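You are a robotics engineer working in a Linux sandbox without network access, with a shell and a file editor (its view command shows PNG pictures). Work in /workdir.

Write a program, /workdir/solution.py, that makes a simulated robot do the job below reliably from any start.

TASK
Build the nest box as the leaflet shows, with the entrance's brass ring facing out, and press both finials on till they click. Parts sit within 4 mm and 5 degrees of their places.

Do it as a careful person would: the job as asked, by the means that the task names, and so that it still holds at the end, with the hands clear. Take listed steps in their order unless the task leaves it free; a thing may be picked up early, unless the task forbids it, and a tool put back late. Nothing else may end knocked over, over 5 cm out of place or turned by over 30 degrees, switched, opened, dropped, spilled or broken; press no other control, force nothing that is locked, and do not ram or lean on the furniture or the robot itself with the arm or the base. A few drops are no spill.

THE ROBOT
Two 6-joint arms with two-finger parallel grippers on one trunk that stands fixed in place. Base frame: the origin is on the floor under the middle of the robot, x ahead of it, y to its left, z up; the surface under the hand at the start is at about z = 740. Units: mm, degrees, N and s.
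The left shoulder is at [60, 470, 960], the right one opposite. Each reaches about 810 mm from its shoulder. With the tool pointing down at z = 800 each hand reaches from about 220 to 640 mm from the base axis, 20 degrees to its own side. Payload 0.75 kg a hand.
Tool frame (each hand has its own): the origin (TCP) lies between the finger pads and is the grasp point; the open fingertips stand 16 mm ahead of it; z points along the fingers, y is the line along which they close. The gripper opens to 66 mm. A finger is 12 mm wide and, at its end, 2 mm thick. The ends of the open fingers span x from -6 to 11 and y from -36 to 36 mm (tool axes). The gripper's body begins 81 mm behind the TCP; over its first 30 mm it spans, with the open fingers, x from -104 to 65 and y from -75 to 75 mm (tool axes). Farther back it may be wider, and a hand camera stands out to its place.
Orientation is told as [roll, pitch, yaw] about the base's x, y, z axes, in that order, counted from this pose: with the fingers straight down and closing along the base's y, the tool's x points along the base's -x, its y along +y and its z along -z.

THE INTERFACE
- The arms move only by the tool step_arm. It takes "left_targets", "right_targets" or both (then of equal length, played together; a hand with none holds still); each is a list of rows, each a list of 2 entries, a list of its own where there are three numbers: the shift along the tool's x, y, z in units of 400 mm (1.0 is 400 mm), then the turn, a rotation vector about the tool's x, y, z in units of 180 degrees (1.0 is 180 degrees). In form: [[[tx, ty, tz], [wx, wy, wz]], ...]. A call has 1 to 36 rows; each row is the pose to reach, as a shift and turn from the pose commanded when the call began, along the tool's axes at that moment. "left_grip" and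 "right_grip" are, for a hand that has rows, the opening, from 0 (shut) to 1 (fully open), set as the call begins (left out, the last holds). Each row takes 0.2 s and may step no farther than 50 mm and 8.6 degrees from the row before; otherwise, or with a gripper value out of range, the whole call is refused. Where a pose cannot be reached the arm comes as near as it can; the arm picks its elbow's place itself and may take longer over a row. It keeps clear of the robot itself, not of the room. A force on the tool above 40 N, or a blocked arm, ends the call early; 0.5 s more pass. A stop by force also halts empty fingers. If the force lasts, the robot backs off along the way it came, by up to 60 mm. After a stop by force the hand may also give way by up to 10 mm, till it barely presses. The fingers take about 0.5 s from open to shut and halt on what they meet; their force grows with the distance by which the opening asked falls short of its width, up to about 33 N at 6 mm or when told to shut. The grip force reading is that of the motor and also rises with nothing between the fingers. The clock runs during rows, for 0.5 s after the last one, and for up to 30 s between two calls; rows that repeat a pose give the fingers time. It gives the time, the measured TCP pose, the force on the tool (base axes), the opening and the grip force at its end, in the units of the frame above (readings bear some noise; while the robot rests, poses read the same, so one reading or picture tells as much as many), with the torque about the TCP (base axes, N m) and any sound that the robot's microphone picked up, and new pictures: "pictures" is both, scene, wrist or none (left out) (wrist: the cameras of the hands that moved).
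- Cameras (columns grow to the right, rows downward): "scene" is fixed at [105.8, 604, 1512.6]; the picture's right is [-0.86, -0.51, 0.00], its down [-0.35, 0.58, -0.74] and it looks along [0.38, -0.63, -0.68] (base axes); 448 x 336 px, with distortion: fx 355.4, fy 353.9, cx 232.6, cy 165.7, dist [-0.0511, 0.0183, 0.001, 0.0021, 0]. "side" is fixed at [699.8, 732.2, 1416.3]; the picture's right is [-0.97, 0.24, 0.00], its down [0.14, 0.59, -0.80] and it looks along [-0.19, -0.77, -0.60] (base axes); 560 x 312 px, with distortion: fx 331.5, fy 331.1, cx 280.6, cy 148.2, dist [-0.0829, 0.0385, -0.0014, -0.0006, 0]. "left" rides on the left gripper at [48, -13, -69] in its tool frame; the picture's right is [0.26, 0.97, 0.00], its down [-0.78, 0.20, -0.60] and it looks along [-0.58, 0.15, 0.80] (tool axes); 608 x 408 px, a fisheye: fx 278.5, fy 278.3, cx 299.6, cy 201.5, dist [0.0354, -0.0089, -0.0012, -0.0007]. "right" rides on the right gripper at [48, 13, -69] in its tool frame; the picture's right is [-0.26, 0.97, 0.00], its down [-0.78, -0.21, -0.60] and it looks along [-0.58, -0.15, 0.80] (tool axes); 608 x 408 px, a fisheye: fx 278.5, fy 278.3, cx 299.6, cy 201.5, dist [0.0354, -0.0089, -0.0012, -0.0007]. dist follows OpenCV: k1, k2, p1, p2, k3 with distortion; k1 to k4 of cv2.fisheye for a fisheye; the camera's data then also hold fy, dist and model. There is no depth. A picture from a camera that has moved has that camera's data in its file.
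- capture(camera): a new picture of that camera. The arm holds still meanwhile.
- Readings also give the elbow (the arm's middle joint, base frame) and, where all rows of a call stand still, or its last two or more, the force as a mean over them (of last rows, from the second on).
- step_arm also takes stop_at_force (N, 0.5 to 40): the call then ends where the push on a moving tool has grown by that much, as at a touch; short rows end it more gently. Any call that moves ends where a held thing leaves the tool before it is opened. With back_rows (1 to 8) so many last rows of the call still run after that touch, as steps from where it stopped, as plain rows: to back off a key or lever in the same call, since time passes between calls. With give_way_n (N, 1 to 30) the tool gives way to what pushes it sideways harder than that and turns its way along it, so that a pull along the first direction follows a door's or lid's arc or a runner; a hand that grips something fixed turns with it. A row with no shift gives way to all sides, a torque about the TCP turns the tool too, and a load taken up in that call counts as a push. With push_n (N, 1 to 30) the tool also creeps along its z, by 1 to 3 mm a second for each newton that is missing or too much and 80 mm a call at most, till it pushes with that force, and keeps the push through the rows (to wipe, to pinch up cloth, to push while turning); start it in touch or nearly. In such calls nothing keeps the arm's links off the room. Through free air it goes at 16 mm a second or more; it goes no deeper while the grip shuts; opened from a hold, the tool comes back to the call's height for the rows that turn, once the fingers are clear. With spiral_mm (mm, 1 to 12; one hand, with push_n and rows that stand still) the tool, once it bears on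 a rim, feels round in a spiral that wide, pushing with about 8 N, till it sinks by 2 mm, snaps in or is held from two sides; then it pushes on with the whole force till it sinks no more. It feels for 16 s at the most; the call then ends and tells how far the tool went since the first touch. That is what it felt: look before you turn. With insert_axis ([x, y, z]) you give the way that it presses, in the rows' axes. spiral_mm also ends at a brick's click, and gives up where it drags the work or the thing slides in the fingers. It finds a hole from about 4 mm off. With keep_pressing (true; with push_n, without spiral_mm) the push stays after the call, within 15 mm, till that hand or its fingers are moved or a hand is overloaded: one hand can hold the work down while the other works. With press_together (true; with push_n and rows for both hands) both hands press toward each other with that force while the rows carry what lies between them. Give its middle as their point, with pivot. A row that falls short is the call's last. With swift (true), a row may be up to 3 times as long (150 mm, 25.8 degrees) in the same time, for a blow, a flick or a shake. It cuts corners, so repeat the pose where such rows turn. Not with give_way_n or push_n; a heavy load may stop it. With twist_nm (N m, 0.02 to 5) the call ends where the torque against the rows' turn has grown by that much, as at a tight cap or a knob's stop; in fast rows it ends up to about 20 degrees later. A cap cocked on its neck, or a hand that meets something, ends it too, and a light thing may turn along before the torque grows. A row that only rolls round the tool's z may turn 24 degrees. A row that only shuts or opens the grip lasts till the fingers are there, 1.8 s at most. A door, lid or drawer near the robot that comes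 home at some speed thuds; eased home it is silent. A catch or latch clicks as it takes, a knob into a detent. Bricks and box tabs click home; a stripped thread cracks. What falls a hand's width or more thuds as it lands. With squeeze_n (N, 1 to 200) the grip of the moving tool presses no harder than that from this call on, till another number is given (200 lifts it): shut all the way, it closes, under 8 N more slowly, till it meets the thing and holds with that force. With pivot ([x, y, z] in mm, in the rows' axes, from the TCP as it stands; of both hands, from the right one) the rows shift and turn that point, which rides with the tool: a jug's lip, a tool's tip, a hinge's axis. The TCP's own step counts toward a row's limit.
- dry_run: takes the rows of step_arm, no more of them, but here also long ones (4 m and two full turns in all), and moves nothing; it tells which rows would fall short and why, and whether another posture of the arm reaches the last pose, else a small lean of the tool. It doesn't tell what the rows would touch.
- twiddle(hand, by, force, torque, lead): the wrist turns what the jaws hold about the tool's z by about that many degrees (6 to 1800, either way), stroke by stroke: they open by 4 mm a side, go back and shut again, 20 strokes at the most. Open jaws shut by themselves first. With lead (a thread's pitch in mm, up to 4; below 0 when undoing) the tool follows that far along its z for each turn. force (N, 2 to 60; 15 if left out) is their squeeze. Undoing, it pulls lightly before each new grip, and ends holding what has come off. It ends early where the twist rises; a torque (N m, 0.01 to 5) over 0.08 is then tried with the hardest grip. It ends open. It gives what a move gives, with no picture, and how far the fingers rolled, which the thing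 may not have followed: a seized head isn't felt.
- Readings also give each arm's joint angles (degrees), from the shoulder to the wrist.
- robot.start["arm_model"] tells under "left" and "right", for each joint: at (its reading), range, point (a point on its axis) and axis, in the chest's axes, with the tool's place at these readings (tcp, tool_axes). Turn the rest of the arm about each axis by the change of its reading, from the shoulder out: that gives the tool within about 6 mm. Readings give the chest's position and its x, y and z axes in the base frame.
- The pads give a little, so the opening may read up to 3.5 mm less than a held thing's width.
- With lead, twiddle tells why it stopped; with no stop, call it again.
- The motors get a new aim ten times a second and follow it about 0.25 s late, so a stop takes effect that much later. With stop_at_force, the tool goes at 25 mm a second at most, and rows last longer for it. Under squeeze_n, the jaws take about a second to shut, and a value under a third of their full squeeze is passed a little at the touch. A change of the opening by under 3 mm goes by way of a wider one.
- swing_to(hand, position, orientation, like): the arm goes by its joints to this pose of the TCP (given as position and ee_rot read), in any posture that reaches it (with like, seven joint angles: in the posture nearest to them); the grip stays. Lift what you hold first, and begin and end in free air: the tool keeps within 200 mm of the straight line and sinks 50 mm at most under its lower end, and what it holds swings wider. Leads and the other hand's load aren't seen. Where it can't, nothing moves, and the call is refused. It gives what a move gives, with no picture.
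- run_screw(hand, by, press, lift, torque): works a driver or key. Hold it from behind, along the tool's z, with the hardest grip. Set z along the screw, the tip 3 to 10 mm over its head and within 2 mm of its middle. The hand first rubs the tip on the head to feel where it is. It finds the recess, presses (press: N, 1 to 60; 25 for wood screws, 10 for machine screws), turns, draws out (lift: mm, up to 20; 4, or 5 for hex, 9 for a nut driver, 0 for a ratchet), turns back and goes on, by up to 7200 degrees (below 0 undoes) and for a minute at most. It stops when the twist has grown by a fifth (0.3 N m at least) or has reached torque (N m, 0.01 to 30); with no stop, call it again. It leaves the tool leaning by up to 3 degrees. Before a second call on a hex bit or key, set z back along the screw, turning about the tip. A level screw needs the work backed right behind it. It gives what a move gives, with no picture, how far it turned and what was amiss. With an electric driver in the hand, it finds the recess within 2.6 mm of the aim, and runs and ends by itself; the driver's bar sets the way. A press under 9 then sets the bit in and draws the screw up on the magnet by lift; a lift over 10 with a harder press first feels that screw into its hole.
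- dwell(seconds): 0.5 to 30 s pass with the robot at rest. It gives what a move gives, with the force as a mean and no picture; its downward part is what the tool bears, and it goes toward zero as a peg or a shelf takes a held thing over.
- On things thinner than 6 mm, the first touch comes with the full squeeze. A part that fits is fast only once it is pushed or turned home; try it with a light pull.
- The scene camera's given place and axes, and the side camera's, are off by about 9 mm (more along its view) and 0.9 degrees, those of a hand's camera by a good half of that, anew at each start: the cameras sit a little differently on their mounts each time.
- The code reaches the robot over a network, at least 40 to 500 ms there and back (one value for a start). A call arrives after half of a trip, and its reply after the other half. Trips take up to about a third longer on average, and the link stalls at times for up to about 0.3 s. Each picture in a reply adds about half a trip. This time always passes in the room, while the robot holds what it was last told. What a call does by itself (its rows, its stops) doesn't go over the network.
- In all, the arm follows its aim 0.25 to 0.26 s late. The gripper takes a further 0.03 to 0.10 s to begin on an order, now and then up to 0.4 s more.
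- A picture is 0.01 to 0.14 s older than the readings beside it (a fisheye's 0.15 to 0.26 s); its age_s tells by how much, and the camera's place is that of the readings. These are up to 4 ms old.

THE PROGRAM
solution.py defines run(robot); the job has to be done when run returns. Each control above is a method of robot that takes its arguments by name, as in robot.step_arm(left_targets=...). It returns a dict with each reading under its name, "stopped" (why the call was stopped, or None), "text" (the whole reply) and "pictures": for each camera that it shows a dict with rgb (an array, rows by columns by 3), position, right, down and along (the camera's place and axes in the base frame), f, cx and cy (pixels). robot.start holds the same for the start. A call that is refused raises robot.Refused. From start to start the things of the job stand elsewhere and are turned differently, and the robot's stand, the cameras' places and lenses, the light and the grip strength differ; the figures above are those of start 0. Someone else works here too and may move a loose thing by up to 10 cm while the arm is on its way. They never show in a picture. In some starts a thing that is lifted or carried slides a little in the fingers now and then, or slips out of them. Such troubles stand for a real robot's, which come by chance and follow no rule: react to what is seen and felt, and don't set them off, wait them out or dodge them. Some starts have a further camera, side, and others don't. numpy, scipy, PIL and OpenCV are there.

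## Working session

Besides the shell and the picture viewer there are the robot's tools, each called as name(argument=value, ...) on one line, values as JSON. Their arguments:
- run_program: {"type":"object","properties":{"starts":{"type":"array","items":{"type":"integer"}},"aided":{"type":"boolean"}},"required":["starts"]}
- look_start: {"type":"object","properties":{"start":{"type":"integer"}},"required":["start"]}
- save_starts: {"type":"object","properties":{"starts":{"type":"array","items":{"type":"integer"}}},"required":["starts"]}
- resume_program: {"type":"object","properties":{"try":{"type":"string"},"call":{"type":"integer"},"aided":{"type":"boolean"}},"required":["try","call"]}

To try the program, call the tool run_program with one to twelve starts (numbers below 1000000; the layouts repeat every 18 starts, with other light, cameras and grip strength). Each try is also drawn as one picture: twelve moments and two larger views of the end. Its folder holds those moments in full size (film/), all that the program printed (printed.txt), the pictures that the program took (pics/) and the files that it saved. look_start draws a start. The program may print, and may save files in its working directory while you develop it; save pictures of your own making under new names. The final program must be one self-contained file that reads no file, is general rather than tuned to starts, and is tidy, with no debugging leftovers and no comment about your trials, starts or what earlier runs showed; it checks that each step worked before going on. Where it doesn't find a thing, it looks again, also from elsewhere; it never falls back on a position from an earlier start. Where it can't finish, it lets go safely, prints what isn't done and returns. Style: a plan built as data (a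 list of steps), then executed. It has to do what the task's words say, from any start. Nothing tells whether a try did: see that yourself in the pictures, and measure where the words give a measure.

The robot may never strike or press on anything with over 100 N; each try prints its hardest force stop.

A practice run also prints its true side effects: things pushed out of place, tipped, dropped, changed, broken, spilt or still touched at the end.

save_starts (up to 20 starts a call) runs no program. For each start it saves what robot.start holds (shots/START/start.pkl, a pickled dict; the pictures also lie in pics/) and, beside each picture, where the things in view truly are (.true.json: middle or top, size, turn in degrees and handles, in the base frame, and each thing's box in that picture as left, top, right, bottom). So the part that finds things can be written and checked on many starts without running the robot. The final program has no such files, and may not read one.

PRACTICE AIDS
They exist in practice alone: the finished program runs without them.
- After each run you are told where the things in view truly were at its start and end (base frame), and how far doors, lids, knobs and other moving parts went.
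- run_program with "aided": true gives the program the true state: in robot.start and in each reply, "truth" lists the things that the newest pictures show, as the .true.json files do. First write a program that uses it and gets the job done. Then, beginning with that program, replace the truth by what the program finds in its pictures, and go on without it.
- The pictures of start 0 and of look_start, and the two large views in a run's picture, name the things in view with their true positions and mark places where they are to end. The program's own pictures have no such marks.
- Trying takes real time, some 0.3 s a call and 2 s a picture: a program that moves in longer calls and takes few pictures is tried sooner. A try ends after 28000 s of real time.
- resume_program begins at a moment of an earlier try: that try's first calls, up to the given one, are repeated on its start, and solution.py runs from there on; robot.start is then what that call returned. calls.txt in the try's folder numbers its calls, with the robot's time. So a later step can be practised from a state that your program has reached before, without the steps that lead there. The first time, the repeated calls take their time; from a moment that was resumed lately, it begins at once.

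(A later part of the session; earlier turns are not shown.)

```bash
cd /workdir; ls; wc -l src/*.py dev/*.py dev/*.sh; cat src/a_head.py src/b_shape.py
```

```text
__pycache__
dev
layouts.txt
pics
runs
shots
solution.py
src
start0
v
   107 src/a_head.py
   209 src/b_shape.py
   131 src/c_kin.py
   325 src/d_world.py
   115 src/f_paths.py
   125 src/g_drive.py
   237 src/h_grips.py
   238 src/i_skills.py
    16 dev/a1.py
     4 dev/a2.py
    18 dev/a3.py
    24 dev/a4.py
    35 dev/a5.py
    27 dev/aid.py
    55 dev/base.py
    53 dev/bundle.py
    62 dev/dbg.py
    45 dev/e1.py
    32 dev/e2.py
    46 dev/e3.py
     9 dev/e4.py
    14 dev/e5.py
    21 dev/e6.py
    14 dev/e7.py
    20 dev/e8.py
    21 dev/e9.py
    40 dev/expl.py
     6 dev/f1.py
    21 dev/f2.py
    69 dev/f3.py
    29 dev/fake.py
    82 dev/fit0.py
    25 dev/kin0.py
    30 dev/lib.py
    14 dev/mont.py
    53 dev/off.py
    45 dev/pshapes.py
     1 dev/r.py
   116 dev/shape.py
    12 dev/t1.py
     8 dev/t2.py
    17 dev/t3.py
    19 dev/t4.py
    28 dev/t5.py
    18 dev/t6.py
    20 dev/t7.py
     8 dev/t8.py
     6 dev/t9.py
    21 dev/tri.py
     4 dev/allfake.sh
     3 dev/mk.sh
     3 dev/sum.sh
  2701 total
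"""Builds the nest box. Lengths are in mm, angles in degrees, poses are 4 x 4 matrices."""
import collections
import itertools
import math

import cv2
import numpy as np
from scipy.spatial import ConvexHull, cKDTree

TABLE, OPEN = 740.0, 66.0
DOWN = np.diag([-1.0, 1.0, -1.0])
UP = np.array([0.0, 0.0, 1.0])


class Trouble(Exception):
    """A step did not work out."""


# ---------------------------------------------------------------- geometry

def norm(v):
    return np.linalg.norm(v, axis=-1)


def unit(v):
    v = np.asarray(v, float)
    return v / (norm(v)[..., None] + 1e-12)


def turn(vector):
    return cv2.Rodrigues(np.radians(np.asarray(vector, float)))[0]


def turn_of(R):
    return np.degrees(cv2.Rodrigues(np.ascontiguousarray(R[:3, :3]))[0].ravel())


def rx(angle):
    c, s = math.cos(math.radians(angle)), math.sin(math.radians(angle))
    return np.array([[1, 0, 0], [0, c, -s], [0, s, c]])


def ry(angle):
    c, s = math.cos(math.radians(angle)), math.sin(math.radians(angle))
    return np.array([[c, 0, s], [0, 1, 0], [-s, 0, c]])


def rz(angle):
    c, s = math.cos(math.radians(angle)), math.sin(math.radians(angle))
    return np.array([[c, -s, 0], [s, c, 0], [0, 0, 1]])


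def pose(place=(0, 0, 0), R=None):
    T = np.eye(4)
    T[:3, 3] = place
    if R is not None:
        T[:3, :3] = R
    return T


def inv(T):
    return pose(-T[:3, :3].T @ T[:3, 3], T[:3, :3].T)


def apply(T, points):
    return np.asarray(points, float) @ T[:3, :3].T + T[:3, 3]


def shifted(T, by):
    return pose(by) @ T


def nudge(twist):
    return pose(twist[:3], turn(twist[3:]))


def twist_of(T):
    return np.concatenate([T[:3, 3], turn_of(T)])


def adjoint(T):
    """Takes a small twist from the frame T to the frame that T is given in."""
    A = np.zeros((6, 6))
    A[:3, :3] = A[3:, 3:] = T[:3, :3]
    A[:3, 3:] = np.radians(np.cross(T[:3, 3], T[:3, :3].T).T)
    return A


def blend(A, B, part):
    return pose(A[:3, 3] + part * (B[:3, 3] - A[:3, 3]), A[:3, :3] @ turn(part * turn_of(inv(A) @ B)))


def yaw_of(T):
    return math.degrees(math.atan2(T[1, 0], T[0, 0]))


def tilt_of(T):
    return math.degrees(math.acos(min(1.0, T[2, 2])))


def circle(centre, axis, radius, count):
    axis = unit(axis)
    u = unit(np.cross(axis, [1, 0, 0] if abs(axis[0]) < 0.9 else [0, 1, 0]))
    angle = np.arange(count)[:, None] * 2 * math.pi / count
    return np.asarray(centre, float) + radius * (np.cos(angle) * u + np.sin(angle) * np.cross(axis, u))


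# ---------------------------------------------------------------- shapes

class Shape:
    """Convex solids, which hide and collide, with the sharp edges and turned profiles that a camera sees."""

    def __init__(self):
        self.hulls, self.lines, self.turned = [], [], []

    def solid(self, corners):
        self.hulls.append(np.asarray(corners, float))
        return self

    def path(self, points, closed=True):
        points = np.asarray(points, float)
        self.lines += list(zip(points, np.roll(points, -1, 0)))[:None if closed else -1]
        return self

    def prism(self, outline, low, high, axes=(0, 1, 2), solid=True, edges=True, upright=None):
        ends = np.zeros((2, len(outline), 3))
        ends[:, :, list(axes[:2])] = outline
        ends[:, :, axes[2]] = [[low], [high]]
        if solid:
            self.solid(np.vstack(ends))
        if edges:
            self.path(ends[0]).path(ends[1])
            self.lines += [(ends[0, i], ends[1, i]) for i in upright or range(len(outline))]
        return self

    def box(self, low, high, **how):
        outline = [(low[0], low[1]), (high[0], low[1]), (high[0], high[1]), (low[0], high[1])]
        return self.prism(outline, low[2], high[2], **how)

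    def ring(self, centre, axis, radius, count=12):
        return self.path(circle(centre, axis, radius / math.cos(math.pi / count / 1.2), count))

    def lathe(self, origin, axis, profile, rims=()):
        origin, axis = np.asarray(origin, float), unit(axis)
        for (r0, h0), (r1, h1) in zip(profile, profile[1:]):
            if h1 != h0:
                self.turned.append((origin + axis * h0, origin + axis * h1, r0, r1))
                self.solid(np.vstack([circle(origin + axis * h, axis, r, 8) for r, h in ((r0, h0), (r1, h1))]))
        for i in rims:
            self.ring(origin + axis * profile[i][1], axis, profile[i][0])
        return self

    def finish(self, spacing=9.0):
        planes, skin = [], []
        for corners in self.hulls:
            hull = ConvexHull(corners)
            planes.append(hull.equations[np.unique(hull.equations.round(4), axis=0, return_index=True)[1]])
            for i, j in zip(*np.nonzero(hull.neighbors > np.arange(len(hull.neighbors))[:, None])):
                if hull.equations[i, :3] @ hull.equations[hull.neighbors[i, j], :3] < 0.99:
                    a, b = corners[np.delete(hull.simplices[i], j)]
                    skin.append(np.linspace(a, b, 2 + int(norm(b - a) / spacing)))
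        skin = np.vstack(skin)
        self.skin = skin[np.unique((skin / 3).round(), axis=0, return_index=True)[1]]
        self.planes = np.vstack(planes)
        self.first = np.cumsum([0] + [len(p) for p in planes])[:-1]
        self.corners = np.vstack(self.hulls)
        self.low, self.high = self.corners.min(0), self.corners.max(0)
        self.middle, self.radius = (self.low + self.high) / 2, norm(self.high - self.low) / 2
        self.lines = np.array(self.lines).reshape(-1, 2, 3)
        return self

    def edges(self, eye):
        """The sharp edges, and the outlines of the turned pieces as seen from eye."""
        lines = [self.lines]
        for a, b, r0, r1 in self.turned:
            axis = unit(b - a)
            up = (eye - a) @ axis
            out = eye - a - up * axis
            cos = (r0 + (r1 - r0) / norm(b - a) * up) / (norm(out) + 1e-9)
            for sign in (-1, 1):
                n = unit(out) * cos + sign * np.cross(axis, unit(out)) * math.sqrt(max(0.0, 1 - cos * cos))
                lines.append([[a + r0 * n, b + r1 * n]] if abs(cos) < 0.98 else [[a, a]])
        return np.vstack(lines)

    def outline(self, eye, step):
        """Points on the edges, step radians apart, with their tangents and the number of their edge."""
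        lines = self.edges(eye)
        span = lines[:, 1] - lines[:, 0]
        length = norm(span)
        count = np.maximum(1, np.round(length / (step * norm(lines.mean(1) - eye)))).astype(int) * (length > 0.1)
        edge = np.repeat(np.arange(len(lines)), count)
        part = (np.arange(len(edge)) - (np.cumsum(count) - count)[edge] + 0.5) / count[edge]
        return lines[edge, 0] + span[edge] * part[:, None], unit(span[edge]), edge

    def hides(self, eye, points, margin=-0.25):
        """Which of the points lie behind this shape."""
        ray = points - eye
        ray[np.abs(ray) < 1e-9] = 1e-9
        a, b = (self.low - 1 - abs(margin) - eye) / ray, (self.high + 1 + abs(margin) - eye) / ray
        near = np.minimum(a, b).max(1).clip(0) < np.maximum(a, b).min(1).clip(None, 1)
        if near.any():
            rate = ray[near] @ self.planes[:, :3].T
            rate[np.abs(rate) < 1e-9] = 1e-9
            t = (margin - self.planes[:, :3] @ eye - self.planes[:, 3]) / rate
            enter = np.maximum.reduceat(np.where(rate < 0, t, 0.0), self.first, axis=1)
            leave = np.minimum.reduceat(np.where(rate > 0, t, 1.0), self.first, axis=1)
            near[near] = (enter.clip(0) < leave.clip(None, 1)).any(1)
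        return near

    def gap(self, points, within=30.0):
        """About how far the nearest of the points lies outside this shape, up to within."""
        points = points[((points > self.low - within) & (points < self.high + within)).all(1)]
        if not len(points):
            return within
        heights = points @ self.planes[:, :3].T + self.planes[:, 3]
        return min(within, np.maximum.reduceat(heights, self.first, axis=1).min())


def cut_corners(half_x, low, high, cut):
    return [(cut - half_x, low), (half_x - cut, low), (half_x, low + cut), (half_x, high - cut),
            (half_x - cut, high), (cut - half_x, high), (-half_x, high - cut), (-half_x, low + cut)]


PITCH = 56.0
CORNERS = [(PITCH, PITCH), (-PITCH, PITCH), (-PITCH, -PITCH), (PITCH, -PITCH)]


def floor_shape():
    shape = Shape().prism(cut_corners(80, -80, 80, 4), 0, 18)
    for x, y in CORNERS:
        shape.path([(x + u, y + v, 18) for u, v in ((8, 8), (8, -8), (-8, -8), (-8, 8))])
    return shape


def post_shape():
    """The origin is at the shoulder; the grooves face +x and +y."""
    w, d = 4.3, 8.0
    outline = [(-14, -14), (14, -14), (14, -w), (d, -w), (d, w), (14, w),
               (14, 14), (w, 14), (w, d), (-w, d), (-w, 14), (-14, 14)]
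    shape = Shape().prism(outline, 0, 140, solid=False, upright=[0, 1, 2, 5, 6, 7, 10, 11])
    for high in ((d, d), (14, -w), (-w, 14)):
        shape.box((-14, -14, 0), (*high, 140), edges=False)
    shape.box((w, w, 0), (14, 14, 140), edges=False).box((-7.7, -7.7, -16), (7.7, 7.7, 0), edges=False)
    for x, y in itertools.product((-7.7, 7.7), repeat=2):
        shape.path([(x, y, 0), (x, y, -14)], False)
    return shape.lathe((0, 0, 140), UP, [(3.9, 0), (3.9, 9.5), (2.2, 12)], rims=[0])


def wall_shape(entrance):
    """The brass ring is on the -y face."""
    shape = Shape().prism(cut_corners(47.5, 0, 139, 1.5), -4, 4, axes=(0, 2, 1), upright=[1, 2, 3, 4, 5, 6, 7, 0])
    if entrance:
        shape.ring((0, -4.3, 102), (0, 1, 0), 25.3, 24)
        for y in (-4, 4):
            shape.ring((0, y, 102), (0, 1, 0), 13.5, 16).ring((0, y, 60), (0, 1, 0), 3.9)
    return shape


def gable_shape():
    shape = Shape().prism([(-70, 0), (70, 0), (70, 16), (15, 71), (-15, 71), (-70, 16)], -12, 12, axes=(0, 2, 1))
    shape.lathe((0, 0, 71), UP, [(3.85, 0), (3.85, 29), (2.6, 32)], rims=[0])
    for side in (1, -1):
        shape.lathe((side * 53.9, 0, 32.1), (side, 0, 1), [(3.8, 0), (3.8, 12), (2, 15)], rims=[0])
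    return shape


ROOF_HOLE = 55.0


def roof_shape():
    shape = Shape().box((-88, -5, 0), (88, 5, 110))
    for x, y in itertools.product((-PITCH, PITCH), (-5, 5)):
        shape.ring((x, y, ROOF_HOLE), (0, 1, 0), 4)
    return shape


def ridge_shape():
    outline = [(-13.5, 0), (13.5, 0), (23, 9.2), (23, 12.8), (14, 22), (-14, 22), (-23, 12.8), (-23, 9.2)]
    shape = Shape().prism(outline, -88, 88, axes=(1, 2, 0))
    return shape.ring((-PITCH, 0, 22), UP, 3.9).ring((PITCH, 0, 22), UP, 3.9)


def finger_shape(side):
    """A finger whose tip lies at y = 0."""
    def mirrored(points):
        return np.array(points, float) * [1, side, 1]
    tip = [(8, 0.2, 15.5), (-2, 0.2, 15.5), (8, 1.9, 15.5), (-2, 1.9, 15.5)]
    shape = Shape().solid(mirrored(tip + [(-27.1, 7.1, -55), (19.2, 6, -40), (19.2, 25.8, -40), (-24, 20, -55),
                                          (15, 7, -55), (15, 27, -55)]))
    shape.solid(mirrored(np.vstack([circle((19.9, y, -49.4), (0, 1, 0), 8, 8) for y in (6, 27)])))
    shape.solid(mirrored(list(itertools.product((-20, 22), (8, 30), (-82, -55)))))
    return shape.path(mirrored([(-19.6, 5.0, -34), tip[1], tip[0]]), False).path(
        mirrored([tip[2], (16.7, 20.4, -27.5)]), False)


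def palm_shape():
    shape = Shape().box((-32, -62, -135), (32, 62, -81), edges=False)
    shape.box((-104, -30, -140), (-30, 30, -81), edges=False).box((30, -32, -105), (65, 32, -72), edges=False)
    return shape.box((-35, -35, -235), (35, 35, -135), edges=False)


SHAPES = {name: shape.finish() for name, shape in {
    'floor': floor_shape(), 'post': post_shape(), 'wall': wall_shape(False), 'entrance': wall_shape(True),
    'gable': gable_shape(), 'roof': roof_shape(), 'ridge': ridge_shape(),
    'finial': Shape().lathe((0, 0, 0), UP, [(10.6, 0), (10.6, 11.5), (6, 13.7), (11.7, 20.7), (9.9, 27.9), (0.5, 33)],
                            rims=[0, 1, 3, 4]),
    'perch': Shape().lathe((0, 0, 0), (-1, 0, 0), [(2.4, -16), (3.6, -14), (3.6, 0), (6.6, 0), (6.6, 30), (4.5, 34)],
                           rims=[0, 3, 5]),
    'post rack': Shape().box((-125, -25, 0), (125, 25, 20)),
    'wall rack': Shape().box((-55, -96, 0), (55, 96, 28)),
    'roof rack': Shape().box((-60, -47, 0), (60, 47, 28)),
    'finger+': finger_shape(1), 'finger-': finger_shape(-1), 'palm': palm_shape(),
    'link': Shape().box((-28, -28, -20), (28, 28, 310), edges=False),
}.items()}
```

```bash
cd /workdir; cat src/c_kin.py src/d_world.py
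```

```text
# ---------------------------------------------------------------- the arms' geometry

UPPER, BEND, FORE, HAND = math.hypot(300, 60), math.degrees(math.atan2(60, 300)), 300.0, 199.8
LOWEST = np.array([-170.0, -95.0, 26.0, -165.0, 16.0, -168.0])
HIGHEST = np.array([170.0, 67.0, 170.0, 165.0, 121.0, 168.0])
LEVER = np.array([9.0, 9.0, 7.0, 3.0, 3.5, 1.5])
ARM_DOUBT = np.array([3, 3, 2, 0.3, 0.3, 0.3] + [1.5, 1.2, 1.2, 2, 2, 2] + [0.25] * 3 + [4, 4, 4, 0.3, 0.3, 0.3]
                     + [0.45, 0.45, 0.45, 0.1, 0.1, 0.1])
BASE, ZERO, SAG, MOUNT, WOBBLE = slice(0, 6), slice(6, 12), slice(12, 15), slice(15, 21), slice(21, 27)


class Arm:
    """Joint angles are those of the motors; error holds what parts the true hand and its camera from them."""

    def __init__(self, name, start, first):
        self.name, self.side = name, -1.0 if name == 'left' else 1.0
        self.shoulder = np.array([60.0, -470.0 * self.side, 960.0])
        self.slot = slice(first, first + len(ARM_DOUBT))
        self.error = np.zeros(len(ARM_DOUBT))
        self.lens = inv(self.read_pose(start)) @ camera_pose(start['pictures'][name])
        self.read(start)
        self.held = None

    def read_pose(self, reply):
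        roll, pitch, yaw = reply[self.name + '_ee_rot']
        return pose(reply[self.name + '_position'], rz(yaw) @ ry(pitch) @ rx(roll) @ DOWN)

    def read(self, reply):
        read = np.array(reply[self.name + '_joint angles'])[[0, 1, 3, 4, 5, 6]]
        q = self.solve_plain(self.read_pose(reply))
        self.q = q if (np.abs(q - read) < 1.5).all() else read
        self.width = reply[self.name + '_gripper_width']
        self.force = np.array(reply.get(self.name + '_mean force', reply[self.name + '_force']))

    def chain(self, q):
        """The joints' places and axes, and the tool's pose, for a flawless arm."""
        A = rz(self.side * q[0])
        elbow = self.shoulder + A @ ry(q[1] + BEND)[:, 2] * UPPER
        B = A @ ry(q[1] + q[2])
        wrist = elbow + B[:, 2] * FORE
        C = B @ rz(self.side * q[3]) @ ry(q[4])
        places = np.array([self.shoulder, self.shoulder, elbow, wrist, wrist, wrist])
        axes = np.array([self.side * UP, A[:, 1], A[:, 1], self.side * B[:, 2], C[:, 1], self.side * C[:, 2]])
        return places, axes, pose(wrist + C[:, 2] * HAND, C @ rz(self.side * q[5]))

    def solve_plain(self, T):
        """The joint angles of a flawless arm for one pose or many; not a number where out of reach."""
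        w = T[..., :3, 3] - HAND * T[..., :3, 2] - self.shoulder
        d = norm(w)
        d = np.where((d > 50) & (d < UPPER + FORE - 0.5), d, np.nan)
        heading, lean = np.arctan2(w[..., 1], w[..., 0]), np.arccos(w[..., 2] / d)
        upper = lean - np.arccos((UPPER ** 2 + d * d - FORE ** 2) / (2 * UPPER * d)) - math.radians(BEND)
        fore = lean + np.arccos((FORE ** 2 + d * d - UPPER ** 2) / (2 * FORE * d))
        c, s, cf, sf = (f(angle)[..., None] for angle in (heading, fore) for f in (np.cos, np.sin))
        out, y = c * T[..., 0, :3] + s * T[..., 1, :3], c * T[..., 1, :3] - s * T[..., 0, :3]
        x, z = cf * out - sf * T[..., 2, :3], sf * out + cf * T[..., 2, :3]
        q = [self.side * heading, upper, fore - upper, self.side * np.arctan2(y[..., 2], x[..., 2]),
             np.arccos(z[..., 2].clip(-1, 1)), self.side * np.arctan2(z[..., 1], -z[..., 0])]
        return np.degrees(np.stack(q, -1))

    @staticmethod
    def loads(q):
        """How much the arm's weight bends each of three joints."""
        q = np.radians(q)
        upper, fore = np.sin(q[..., 1] + math.radians(BEND)), np.sin(q[..., 1] + q[..., 2])
        hand = np.sin(q[..., 1] + q[..., 2] + q[..., 4])
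        L = np.zeros(q.shape + (3,))
        L[..., 1, 0], L[..., 2, 1], L[..., 4, 2] = 0.8 * upper + 0.5 * fore + 0.1 * hand, fore + 0.2 * hand, hand
        return L

    def offsets(self, q):
        return self.error[ZERO] + self.loads(q) @ self.error[SAG]

    def stand(self):
        return pose(self.shoulder) @ nudge(self.error[BASE]) @ pose(-self.shoulder)

    def tool(self, q=None):
        q = self.q if q is None else q
        return self.stand() @ self.chain(q + self.offsets(q))[2] @ nudge(self.error[WOBBLE])

    def mount(self):
        return self.lens @ nudge(self.error[MOUNT])

    def camera(self, q=None):
        return self.tool(q) @ self.mount()

    def solve_all(self, T):
        """The motor angles that truly bring the tool to each pose."""
        q = self.solve_plain(inv(self.stand()) @ T @ inv(nudge(self.error[WOBBLE])))
        return q - self.offsets(q)

    def solve(self, T, spare=0.0):
        q = self.solve_all(T)
        return q if ((q >= LOWEST + spare) & (q <= HIGHEST - spare)).all() else None

    def strain(self, T):
        """For each pose, a price that rises near the joints' limits and is endless past them."""
        q = self.solve_all(T)
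        room = np.minimum(q - LOWEST, HIGHEST - q)
        price = ((1 - room / [20, 10, 35, 25, 25, 25]).clip(0) ** 2).sum(-1) * 10 + np.abs(q[..., 3]) / 90
        return np.where((room > 2).all(-1), price, np.inf)

    def rates(self, q, about):
        """How a degree of each joint shifts the point about and turns the tool, in the base's axes."""
        places, axes, _ = self.chain(q + self.offsets(q))
        return np.vstack([np.radians(np.cross(axes, about - places)).T, axes.T])

    def sway(self, size):
        """How the tool's twist in the base frame follows from the state."""
        J = np.zeros((6, size))
        own = J[:, self.slot]
        own[:, BASE], own[:, ZERO] = adjoint(pose(self.shoulder)), self.rates(self.q, np.zeros(3))
        own[:, SAG], own[:, WOBBLE] = own[:, ZERO] @ self.loads(self.q), adjoint(self.tool())
        return J

    def hand(self, T, width):
        return [(SHAPES['finger+'], T @ pose((0, width / 2, 0))), (SHAPES['finger-'], T @ pose((0, -width / 2, 0))),
                (SHAPES['palm'], T)]

    def links(self, q):
        places, axes, _ = self.chain(q + self.offsets(q))
        along = unit(np.diff(places[1:4], axis=0))
        return [(SHAPES['link'], pose(p, np.array([np.cross(axes[1], z), axes[1], z]).T))
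                for p, z in zip(places[1:3], along)]


def aim(place, heading, tilt=0.0, roll=0.0):
    """A tool pose whose fingers lean from straight down toward heading; roll 180 puts the camera on top."""
    return pose(place, rz(heading) @ ry(-tilt) @ DOWN @ rz(roll))


# ---------------------------------------------------------------- pictures

def camera_pose(picture):
    u, _, vt = np.linalg.svd(np.array([picture['right'], picture['down'], picture['along']], float).T)
    return pose(picture['position'], u @ vt)


class Shot:
    """A picture from a hand's fisheye camera."""

    def __init__(self, picture):
        self.rgb, self.k = picture['rgb'], picture['dist']
        self.focal = np.array([picture['f'], picture['fy']])
        self.centre = np.array([picture['cx'], picture['cy']])
        self.size = np.array(self.rgb.shape[1::-1])
        self.image = cv2.GaussianBlur(self.rgb.astype(np.float32), (0, 0), 0.6)
        self.image = 16 * np.sqrt(self.image + 20)
        self.blurred = {}

    def project(self, points):
        k = self.k
        r = np.hypot(points[..., 0], points[..., 1]) + 1e-9
        t = np.arctan2(r, points[..., 2])
        s = np.minimum(t * t, 2.0)
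        scale = t * (1 + s * (k[0] + s * (k[1] + s * (k[2] + s * k[3])))) / r
        return points[..., :2] * scale[..., None] * self.focal + self.centre

    def rays(self, pixels):
        k = self.k
        flat = (np.asarray(pixels, float) - self.centre) / self.focal
        t = d = norm(flat) + 1e-9
        for _ in range(6):
            s = t * t
            t = d / (1 + s * (k[0] + s * (k[1] + s * (k[2] + s * k[3]))))
        return np.concatenate([flat * (np.sin(t) / d)[..., None], np.cos(t)[..., None]], -1)

    def inside(self, pixels):
        return ((pixels > 4) & (pixels < self.size - 5)).all(-1) & (norm(pixels - self.centre) < 292)

    @staticmethod
    def sample(image, pixels):
        return cv2.remap(image, pixels.astype(np.float32), None, cv2.INTER_LINEAR)

    def grain(self, blur):
        """The edges' directions as doubled angles, as long as the edge is clear."""
        if not self.blurred:
            gx, gy = cv2.Sobel(self.image, -1, 1, 0) / 8, cv2.Sobel(self.image, -1, 0, 1) / 8
            power = (gx * gx + gy * gy).sum(2) + 50
            self.blurred[0] = np.dstack([(gx * gx - gy * gy).sum(2) / power, 2 * (gx * gy).sum(2) / power])
        if blur not in self.blurred:
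            self.blurred[blur] = cv2.GaussianBlur(self.blurred[0], (0, 0), blur)
        return self.blurred[blur]

    def crossings(self, pixels, normals, reach):
        """The offsets and strengths of the three clearest edges across each pixel."""
        steps = np.arange(-reach - 1, reach + 1.01, 0.5)
        line = pixels[:, None] + normals[:, None] * steps[:, None]
        along = (normals[:, ::-1] * [1.3, -1.3])[:, None]
        profile = sum(self.sample(self.image, line + k * along) for k in (-1, 0, 1)) / 3
        slope = norm(profile[:, 2:] - profile[:, :-2])
        a, b, c = slope[:, :-2], slope[:, 1:-1], slope[:, 2:]
        strength = np.where((b > a) & (b >= c) & (b > 3), b, 0)
        offset = steps[2:-2] + 0.25 * (a - c) / np.minimum(a - 2 * b + c, -1e-6)
        best = np.argsort(-strength, 1)[:, :3]
        return np.take_along_axis(offset, best, 1), np.take_along_axis(strength, best, 1)


class Trace:
    """The visible edge points of one shape in one picture, and how they move with its twist in the camera's frame."""

    def __init__(self, shot, shape, T, screens, step):
        points, tangents, self.edge = shape.outline(inv(T)[:3, 3], step)
        points, tangents = apply(T, points), tangents @ T[:3, :3].T
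        self.pixels = shot.project(points)
        along = shot.project(points + 0.1 * tangents) - self.pixels
        keep = shot.inside(self.pixels) & (norm(along) * norm(points) > 0.02 * shot.focal[0]) & (norm(points) > 15)
        for screen, back, margin in screens:
            if keep.any():
                keep[keep] = ~screen.hides(back[:3, 3], apply(back, points[keep]), margin)
        self.points, self.pixels, self.edge = points[keep], self.pixels[keep], self.edge[keep]
        self.normals = unit(along[keep, ::-1] * [-1, 1])
        flow = np.stack([shot.project(self.points + d) - self.pixels for d in 0.01 * np.eye(3)], -1) / 0.01
        self.flow = np.concatenate([flow, np.radians(np.cross(self.points[:, None], flow))], -1)
        self.rate = np.einsum('ni,nij->nj', self.normals, self.flow)
        self.weight = 1 / (1 + np.bincount(self.edge)[self.edge] / 5.0) if keep.any() else np.zeros(0)

    def __len__(self):
        return len(self.edge)

    def spread(self, doubt):
        """By how many pixels the edges may be off, given the twist's covariance."""
        return math.sqrt(max(0.0, np.percentile(((self.rate @ doubt) * self.rate).sum(1), 85)))

    def match(self, moved, width):
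        miss = self.offsets - moved[:, None]
        trust = self.strengths ** 2 / (self.strengths ** 2 + 50) / (1 + (miss / width) ** 2) ** 2
        rows, best = np.arange(len(miss)), trust.argmax(1)
        return self.offsets[rows, best], trust[rows, best] * self.weight


def root(covariance):
    values, vectors = np.linalg.eigh(covariance)
    return vectors * np.sqrt(values.clip(0))


def sweep(shot, traces, doubt, spread):
    """Searches the twist, drawn from the covariance doubt, that lays the traces on the picture's edges."""
    pick = slice(None, None, 1 + sum(map(len, traces)) // 350)
    pixels, normals, flow = (np.concatenate([getattr(t, key) for t in traces])[pick]
                             for key in ('pixels', 'normals', 'flow'))
    doubled = np.stack([normals[:, 0] ** 2 - normals[:, 1] ** 2, 2 * normals[:, 0] * normals[:, 1]], -1)
    scale = root(doubt)
    flow = (flow.reshape(-1, 6) @ scale).T.astype(np.float32)
    random = np.random.default_rng(0)
    best, size = np.zeros((1, 6)), 1.3
    while True:
        blur = 4 if size * spread > 8 else 2 if size * spread > 2.5 else 1
        count = 700 if len(best) > 1 else int(min(4000, 500 + 200 * spread))
        tries = best[random.integers(len(best), size=count)] + size * random.normal(size=(count, 6))
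        tries[:len(best)] = best
        places = (tries.astype(np.float32) @ flow).reshape(count, -1, 2) + pixels.astype(np.float32)
        seen = shot.sample(shot.grain(blur), places).reshape(count, -1) @ doubled.ravel().astype(np.float32)
        score = seen / len(pixels) * blur ** 0.7 - 0.004 * (tries ** 2).sum(1)
        best = tries[np.argsort(-score)[:12]]
        if size * spread < 0.8:
            return scale @ best[0]
        size *= 0.55


# ---------------------------------------------------------------- what is where

ON_TABLE = np.array([1, 1, 0.02, 0.01, 0.01, 1])


class Body:
    """A thing whose pose is given in its holder's frame: the room, an arm's tool or another body."""

    def __init__(self, kind, first):
        self.kind, self.shape, self.slot = kind, SHAPES[kind], slice(first, first + 6)
        self.holder, self.local = None, np.eye(4)
        self.fit, self.seen, self.home = 0.0, 0, None

    def pose(self):
        if self.holder is None:
            return self.local
        return (self.holder.tool() if isinstance(self.holder, Arm) else self.holder.pose()) @ self.local

    def middle(self):
        return apply(self.pose(), self.shape.middle)

    def carrier(self):
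        return self.holder.carrier() if isinstance(self.holder, Body) else self.holder

    def sway(self, size):
        J = np.zeros((6, size)) if self.holder is None else self.holder.sway(size)
        J[:, self.slot] = adjoint(self.pose())
        return J


class World:
    """A Kalman filter over the arms' errors and the bodies' poses, fed by edges in the hands' pictures."""

    def __init__(self, start):
        self.arms = [Arm(name, start, i * len(ARM_DOUBT)) for i, name in enumerate(('left', 'right'))]
        self.cov = np.diag(np.tile(ARM_DOUBT, 2) ** 2)
        self.bodies = []

    def other(self, arm):
        return self.arms[arm is self.arms[0]]

    def of_kind(self, *kinds):
        return [body for body in self.bodies if body.kind in kinds]

    def add(self, kind, local, doubt, holder=None):
        body = Body(kind, len(self.cov))
        self.cov = np.pad(self.cov, (0, 6))
        self.bodies.append(body)
        self.put(body, local, doubt, holder)
        return body

    def put(self, body, local, doubt, holder=None, about=None):
        body.local, body.holder = local, holder
        self.cov[body.slot], self.cov[:, body.slot] = 0, 0
        self.loosen(body, doubt, about)

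    def loosen(self, body, doubt, about=None):
        """Adds doubt, given in the frame about that rides with the body."""
        A = np.eye(6) if about is None else adjoint(about)
        self.cov[body.slot, body.slot] += A @ np.diag(np.square(doubt)) @ A.T

    def hand_over(self, body, holder):
        """Gives the body a new holder and leaves it where it is."""
        size, T = len(self.cov), body.pose()
        J = body.sway(size) - (0 if holder is None else holder.sway(size))
        F = np.eye(size)
        F[body.slot] = adjoint(inv(T)) @ J
        self.cov = F @ self.cov @ F.T
        body.holder, body.local = holder, np.eye(4)
        body.local = inv(body.pose()) @ T

    def read(self, reply):
        for arm in self.arms:
            before = arm.q
            arm.read(reply)
            keep = math.exp(-np.abs(arm.q - before).max() / 25 - 0.03)
            rows = np.arange(arm.slot.start, arm.slot.stop)[WOBBLE]
            arm.error[WOBBLE] *= keep
            self.cov[rows] *= keep
            self.cov[:, rows] *= keep
            self.cov[rows, rows] += (1 - keep ** 2) * ARM_DOUBT[WOBBLE] ** 2

    def state(self):
        return [arm.error for arm in self.arms], [body.local for body in self.bodies]

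    def set_state(self, state, change):
        for arm, error in zip(self.arms, state[0]):
            arm.error = error + change[arm.slot]
        for body, local in zip(self.bodies, state[1]):
            body.local = local @ nudge(change[body.slot])

    def link(self, arm, body):
        """How the body's twist in the arm's camera frame follows from the state; None stands for the room."""
        size = len(self.cov)
        J = (0 if body is None else body.sway(size)) - arm.sway(size)
        J = adjoint(inv(arm.camera())) @ J
        J[:, arm.slot][:, MOUNT] -= np.eye(6)
        return J

    def screens(self, arm, camera=None):
        """All that may hide something from the arm's camera."""
        other, C = self.other(arm), arm.camera() if camera is None else camera
        things = [(body.shape, body.pose(), -0.25) for body in self.bodies]
        things += [(shape, T, 1.0) for shape, T in arm.hand(C @ inv(arm.mount()), arm.width)[:2]]
        things += [(shape, T, 2.0) for shape, T in other.hand(other.tool(), other.width) + other.links(other.q)]
        return [(shape, inv(T) @ C, margin) for shape, T, margin in things]

    def traces(self, arm, shot, bodies, step=0.014):
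        back, screens, found = inv(arm.camera()), self.screens(arm), {}
        for body in bodies:
            if isinstance(body, Body):
                found[body] = Trace(shot, body.shape, back @ body.pose(), screens, step)
            else:
                shape, T = arm.hand(inv(arm.mount()), arm.width)[body]
                found[body] = Trace(shot, shape, T, [s for s in screens if s[2] < 0 or s[2] > 1], 2 * step)
        return {body: trace for body, trace in found.items() if len(trace) >= 8}

    def adjust(self, arm, shot, bodies, guess, widths):
        """Fits the state to the edges of these bodies (0 and 1 are the arm's fingers), starting from guess."""
        state, size = self.state(), len(self.cov)
        change, cov, traces = guess, self.cov, {}
        for width in widths:
            self.set_state(state, change)
            traces = self.traces(arm, shot, bodies)
            if not traces:
                break
            links = {body: self.link(arm, body if isinstance(body, Body) else arm) for body in traces}
            discount_crowded(list(traces.values()))
            for trace in traces.values():
                trace.offsets, trace.strengths = shot.crossings(trace.pixels, trace.normals, max(3, int(3 * width)))
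            start = change
            for _ in range(4):
                H, g = np.zeros((size, size)), np.zeros(size)
                for body, trace in traces.items():
                    A = links[body]
                    moved = trace.rate @ (A @ (change - start))
                    offset, trust = trace.match(moved, width)
                    weighted = trace.rate.T * trust / max(0.5, 0.5 * width) ** 2
                    H += A.T @ (weighted @ trace.rate) @ A
                    g += A.T @ (weighted @ offset)
                    near = (np.abs(trace.offsets - moved[:, None]) < 1) & (trace.strengths > 4)
                    trace.fit = np.average(near.any(1), weights=trace.clear)
                cov = np.linalg.solve(np.eye(size) + self.cov @ H, self.cov)
                change = cov @ (g + H @ start)
        self.set_state(state, np.zeros(size))
        return change, (cov + cov.T) / 2, traces

    def see(self, arm, shot, least=0.5):
        """Takes in a picture. Each body in view gets a fit: the share of its edges that were found."""
        state, change, cov = self.state(), np.zeros(len(self.cov)), self.cov
        traces = self.traces(arm, shot, [0, 1] + self.bodies, 0.025)
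        links = {body: self.link(arm, body if isinstance(body, Body) else arm) for body in traces}
        room = self.link(arm, None)
        fingers = [body for body in (0, 1) if body in traces]
        standing = [body for body in traces if body not in fingers and body.carrier() is None
                    and traces[body].spread((links[body] - room) @ cov @ (links[body] - room).T) < 4]
        groups = [fingers, standing] + [[body] for body in traces if body not in fingers]
        for group in filter(None, groups):
            A = links[max(group, key=lambda body: len(traces[body]))]
            doubt = A @ cov @ A.T
            spread = np.median([traces[body].spread(doubt) for body in group])
            if spread > 1.2:
                self.set_state(state, change)
                now = list(self.traces(arm, shot, group, 0.02).values())
                if now:
                    twist = sweep(shot, now, doubt, spread)
                    info = sum(t.rate.T @ t.rate / len(t) for t in now) * 8
                    gain = cov @ A.T @ np.linalg.solve(np.eye(6) + info @ doubt, info)
                    change = change + cov @ A.T @ np.linalg.solve(doubt + 1e-6 * np.eye(6), twist)
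                    cov = cov - gain @ A @ cov
        self.set_state(state, np.zeros(len(cov)))
        change, cov, traces = self.adjust(arm, shot, list(traces), change, (2.0, 1.2, 0.8))
        good = [body for body, trace in traces.items() if trace.fit >= least]
        for body in self.bodies:
            body.fit, body.seen = (traces[body].fit, len(traces[body])) if body in traces else (0.0, 0)
        if len(good) < len(traces):
            change, cov, _ = self.adjust(arm, shot, good, change, (1.2, 0.8))
        if good:
            self.set_state(state, change)
            self.cov = cov
        return good


def discount_crowded(traces):
    """Edges that run side by side within a few pixels blur into each other and count for little."""
    pixels, normals = (np.concatenate([getattr(t, key) for t in traces]) for key in ('pixels', 'normals'))
    edge = np.concatenate([t.edge + 1000 * k for k, t in enumerate(traces)])
    i, j = cKDTree(pixels).query_pairs(4.0, output_type='ndarray').T
    across = np.abs(((pixels[j] - pixels[i]) * normals[i]).sum(1))
    close = (edge[i] != edge[j]) & (np.abs((normals[i] * normals[j]).sum(1)) > 0.85) & (across > 0.7) & (across < 3)
    clear = np.ones(len(edge))
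    clear[i[close]] = clear[j[close]] = 0.1
    for trace, part in zip(traces, np.split(clear, np.cumsum([len(t) for t in traces])[:-1])):
        trace.clear, trace.weight = part, trace.weight * part
```

```bash
cd /workdir; cat src/f_paths.py src/g_drive.py
```

```text
# ---------------------------------------------------------------- free paths

BEAM = Shape().box((-200, -650, 700), (175, 650, 830), edges=False).finish(40)


def gap_between(a, A, b, B, within):
    if norm(apply(A, a.middle) - apply(B, b.middle)) > a.radius + b.radius + within:
        return within
    T = inv(B) @ A
    corners = apply(T, a.corners)
    if (corners.min(0) > b.high + within).any() or (corners.max(0) < b.low - within).any():
        return within
    return min(b.gap(apply(T, a.skin), within), a.gap(apply(inv(T), b.skin), within))


class Room:
    """What one arm has to keep clear of; load lists what rides with its tool."""

    def __init__(self, world, arm, ignore=(), with_other=True):
        self.arm = arm
        bodies = [body for body in world.bodies if body not in ignore]
        self.things = [(body.shape, body.pose(), 0.0) for body in bodies if body.carrier() is not arm]
        self.things.append((BEAM, np.eye(4), 10.0))
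        self.load = [(body.shape, inv(arm.tool()) @ body.pose()) for body in bodies if body.carrier() is arm]
        if with_other:
            other = world.other(arm)
            self.things += [(s, T, 25.0) for s, T in other.hand(other.tool(), other.width) + other.links(other.q)]

    def gap(self, movers, within=30.0, enough=-1e9):
        middles = np.array([apply(T, shape.middle) for shape, T, _ in self.things])
        radii = np.array([shape.radius + extra for shape, _, extra in self.things])
        for shape, T in movers:
            within = min(within, (shape.corners @ T[2, :3]).min() + T[2, 3] - TABLE)
            for i in np.nonzero(norm(middles - apply(T, shape.middle)) < radii + shape.radius + within)[0]:
                thing, place, extra = self.things[i]
                within = min(within, gap_between(shape, T, thing, place, max(0.0, within + extra)) - extra)
                if within < enough:
                    return within
        return within

    def gap_at(self, q, width, within=30.0, enough=-1e9):
        T = self.arm.tool(q)
        movers = [(shape, T @ local) for shape, local in self.load] + self.arm.hand(T, width) + self.arm.links(q)
        return self.gap(movers, within, enough)

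    def passable(self, a, b, width, ends):
        """Whether the straight way in joint space is free; less room is asked for near the tight ends."""
        length, gone = max(1.0, travel_length(b - a)), 0.0
        while gone < length:
            q = a + (b - a) * gone / length
            needed = min([18.0] + [gap - 3 + 0.12 * travel_length(q - end) for end, gap in ends])
            gap = self.gap_at(q, width, 60.0, needed)
            if gap < needed:
                return False
            gone += max(8.0, gap - needed + 8)
        return True

    def route(self, start, goal, width):
        """Joint angles to pass through on a free way to goal."""
        arm, random = self.arm, np.random.default_rng(0)
        ends = [(q, self.gap_at(q, width)) for q in (start, goal)]
        trees = [[[start]], [[goal]]]
        if self.passable(start, goal, width, ends):
            return [goal]
        for attempt in range(260):
            mine, theirs = trees[attempt % 2], trees[1 - attempt % 2]
            branch = mine[0 if attempt < 8 else random.integers(len(mine))]
            if attempt < 8:
                q = arm.solve(shifted(arm.tool(branch[-1]), UP * (50 + 45 * (attempt // 2))))
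            else:
                q = branch[-1] + random.uniform(0, 0.7) * (theirs[0][0] - branch[-1]) * random.integers(2)
                q = np.clip(q + random.normal([0, -12, 0, 0, 0, 0], [8, 12, 12, 12, 15, 12]), LOWEST, HIGHEST)
            if q is None or not self.passable(branch[-1], q, width, ends):
                continue
            mine.append(branch + [q])
            for other in sorted(theirs, key=lambda way: travel_length(np.diff([q] + way[::-1], axis=0)).sum())[:3]:
                if self.passable(q, other[-1], width, ends):
                    way = mine[-1] + other[::-1]
                    return (way[::-1] if attempt % 2 else way)[1:]
        raise Trouble('no free way for the %s arm' % arm.name)


def travel_length(change):
    """About how far the hand's outermost point goes with this change of the joints."""
    return norm(change * LEVER) * 1.2


def vantage(world, arm, points, distance, cost=None, shun=()):
    """Joint angles from which the arm's camera sees the points well. cost rates the direction of view."""
    points = np.atleast_2d(points)
    centre, eye = points.mean(0), arm.mount()[:3, 3]
    straight = math.degrees(math.atan2(*(centre - arm.shoulder)[1::-1]))
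    ray = unit([-0.36, 0.1 * -arm.side, 1.0])
    options = []
    for heading, tilt, roll, far in itertools.product(range(-80, 81, 20), range(-15, 76, 15), (0, 150, -150, 75, -75),
                                                      (1.0, 1.3, 1.7, 2.3)):
        R = aim((0, 0, 0), straight + heading, tilt, roll)[:3, :3]
        q = arm.solve(pose(centre - R @ (eye + ray * distance * far), R), 3)
        if q is not None and all(R @ ray @ old < 0.94 for old in shun):
            price = 30 * (far - 1) + travel_length(q - arm.q) / 60 + (cost(R @ ray) if cost else 0)
            options.append((price, q))
    room, best = Room(world, arm), (math.inf, None)
    for price, q in sorted(options, key=lambda option: option[0])[:300]:
        if price > best[0]:
            break
        if room.gap_at(q, OPEN, 25.0, 24.0) > 24:
            C = arm.camera(q)
            local = apply(inv(C), points)
            hidden = np.zeros(len(points), bool)
            for shape, back, margin in world.screens(arm, C):
                hidden |= shape.hides(back[:3, 3], apply(back, local), margin)
            best = min(best, (price + 120 * hidden.mean(), q), key=lambda option: option[0])
    return best[1]


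# ---------------------------------------------------------------- driving the arms

FRICTION = np.array([0.16, 1.1, 0.33, 0.25, 0.25, 0.2])
RUN, LEAST_RUN = 16.0, np.array([0.35, 0.6, 0.5, 0.0, 0.5, 0.0])
STIFFNESS = np.array([12.0, 12.0, 14.0, 3.0, 4.0, 2.0])


def miss_of(T, goal):
    return np.concatenate([goal[:3, 3] - T[:3, 3], turn_of(goal[:3, :3] @ T[:3, :3].T)])


def stray(T, goal, points, axis):
    """How far the points, which ride with the tool, lie from where they would be at goal: across axis and along it."""
    off = apply(T @ inv(goal), points).reshape(-1, 3) - points
    return norm(off - np.outer(off @ axis, axis)).max(), (off @ axis).mean()


class Driver:
    """Moves the arms. Each joint trails its command by its friction, so the command leads by that much."""

    def __init__(self, robot):
        self.robot, self.world = robot, World(robot.start)
        self.reply = robot.start
        for arm in self.world.arms:
            arm.command, arm.heading = arm.q.copy(), np.zeros(6)

    def call(self, name, **arguments):
        self.reply = getattr(self.robot, name)(**arguments)
        self.world.read(self.reply)
        return self.reply

    def send(self, arm, commands, width=None, rest=0, **extra):
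        """Plays joint commands as rows; tells whether they all ran."""
        rows, before = [], arm.command
        for q in commands:
            step = inv(arm.chain(before)[2]) @ arm.chain(q)[2]
            count = int(max(norm(step[:3, 3]) / 42, norm(turn_of(step)) / 7.5, np.abs(q - before).max() / 12)) + 1
            rows += list(np.linspace(before, q, count + 1)[1:])
            before = q
        rows += [before] * rest
        for part in np.array_split(rows, 1 + (len(rows) - 1) // 36):
            back = inv(arm.chain(arm.command)[2])
            targets = [twist_of(back @ arm.chain(q)[2]) for q in part]
            arguments = {arm.name + '_targets': [[(t[:3] / 400).tolist(), (t[3:] / 180).tolist()] for t in targets]}
            if width is not None:
                arguments[arm.name + '_grip'] = min(1.0, width / OPEN)
            reply = self.call('step_arm', **arguments, **extra)
            arm.command = part[-1]
            if reply['stopped'] or any('out of reach' in key for key in reply):
                arm.command, arm.heading = arm.q.copy(), np.zeros(6)
                return False
        return True

    def follow(self, arm, path, width=None, rest=0, trust=0.8):
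        """Takes the joints through the angles in path, and learns by the share trust from where they end."""
        commands, mark = [], arm.command - arm.heading * FRICTION
        for q in path:
            going = np.abs(q - mark) > 0.15
            arm.heading = np.where(going, np.sign(q - mark), arm.heading)
            mark = np.where(going, q, mark)
            commands.append(q + arm.heading * FRICTION)
        if not self.send(arm, commands, width, rest):
            return False
        arm.command = arm.command + trust * (arm.q + arm.heading * FRICTION - arm.command)
        return True

    def travel(self, arm, goal, width=None, ignore=()):
        """Goes to the joint angles goal through free air."""
        wide = arm.width if width is None else max(width, arm.width)
        way = [arm.q] + Room(self.world, arm, ignore).route(arm.q, goal, wide)
        path = []
        for a, b in zip(way, way[1:]):
            count = 2 + int(max(travel_length(b - a) / 38, np.abs(b - a).max() / 7))
            part = np.arange(1, count + 1) / count
            path += list(a + (b - a) * (part - 0.6 * np.sin(2 * math.pi * part) / (2 * math.pi))[:, None])
        if not self.follow(arm, path, width, rest=1):
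            raise Trouble('the %s arm was stopped on its way' % arm.name)

    @staticmethod
    def line(arm, start, goal, step):
        count = 1 + int(max(norm(goal[:3, 3] - start[:3, 3]), 3 * norm(turn_of(inv(start) @ goal))) / step - 0.01)
        path = [arm.solve(blend(start, goal, i / count), -4) for i in range(1, count + 1)]
        if any(q is None for q in path):
            raise Trouble('the %s arm cannot reach' % arm.name)
        return path

    def glide(self, arm, goal, step=12.0, start=None, **how):
        """Takes the tool straight to the pose goal."""
        return self.follow(arm, self.line(arm, arm.tool() if start is None else start, goal, step), **how)

    def run_up(self, arm, goal, axis, trust, point=None, past=0.0):
        """Backs off and comes along axis to goal, or so far past it, in even steps, so that each joint stops alike
        every time. Joints that would hardly move are set early and then kept still."""
        q = self.line(arm, goal, goal, 1)[0]
        rates = arm.rates(q, goal[:3, 3] if point is None else point) * np.repeat([1, 3], 3)[:, None]
        wanted = np.append(RUN * axis, np.zeros(3))
        way = np.linalg.lstsq(rates, wanted, rcond=0.01)[0]
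        idle = np.abs(way) < LEAST_RUN
        aside = idle * LEAST_RUN * np.sign(rates.T @ wanted + [20, 0, 0, 0, 0, 0])
        way = np.linalg.lstsq(rates * ~idle, wanted, rcond=0.01)[0]
        first = RUN - min(past, 0.0)
        lefts = np.append(first, np.linspace(first, -past, 1 + round((first + past) / 4))) / RUN
        path = [q - way * left - aside * max(0, 1 - max(0, i - 1) / 2) for i, left in enumerate(lefts)]
        self.follow(arm, path, trust=trust)

    def push(self, arm, force, point):
        """Commands the joints so far past where they are that the tool presses with this force at point."""
        torque = np.degrees(arm.rates(arm.q, point)[:3].T @ force) / 1000
        arm.heading = np.where(np.abs(torque) > 0.1 * STIFFNESS, np.sign(torque), 0)
        goal = arm.q + arm.heading * FRICTION + torque / STIFFNESS
        return self.send(arm, np.linspace(arm.command, goal, 3)[1:], rest=1)

    def relax(self, arm):
        arm.heading = np.zeros(6)
        self.send(arm, [arm.q])

    def grip(self, arm, width, **extra):
        self.send(arm, [], width, rest=3, **extra)

    def look(self, arm):
        shot = Shot(self.robot.capture(camera=arm.name)['pictures'][arm.name])
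        self.world.see(arm, shot)
        return shot
```

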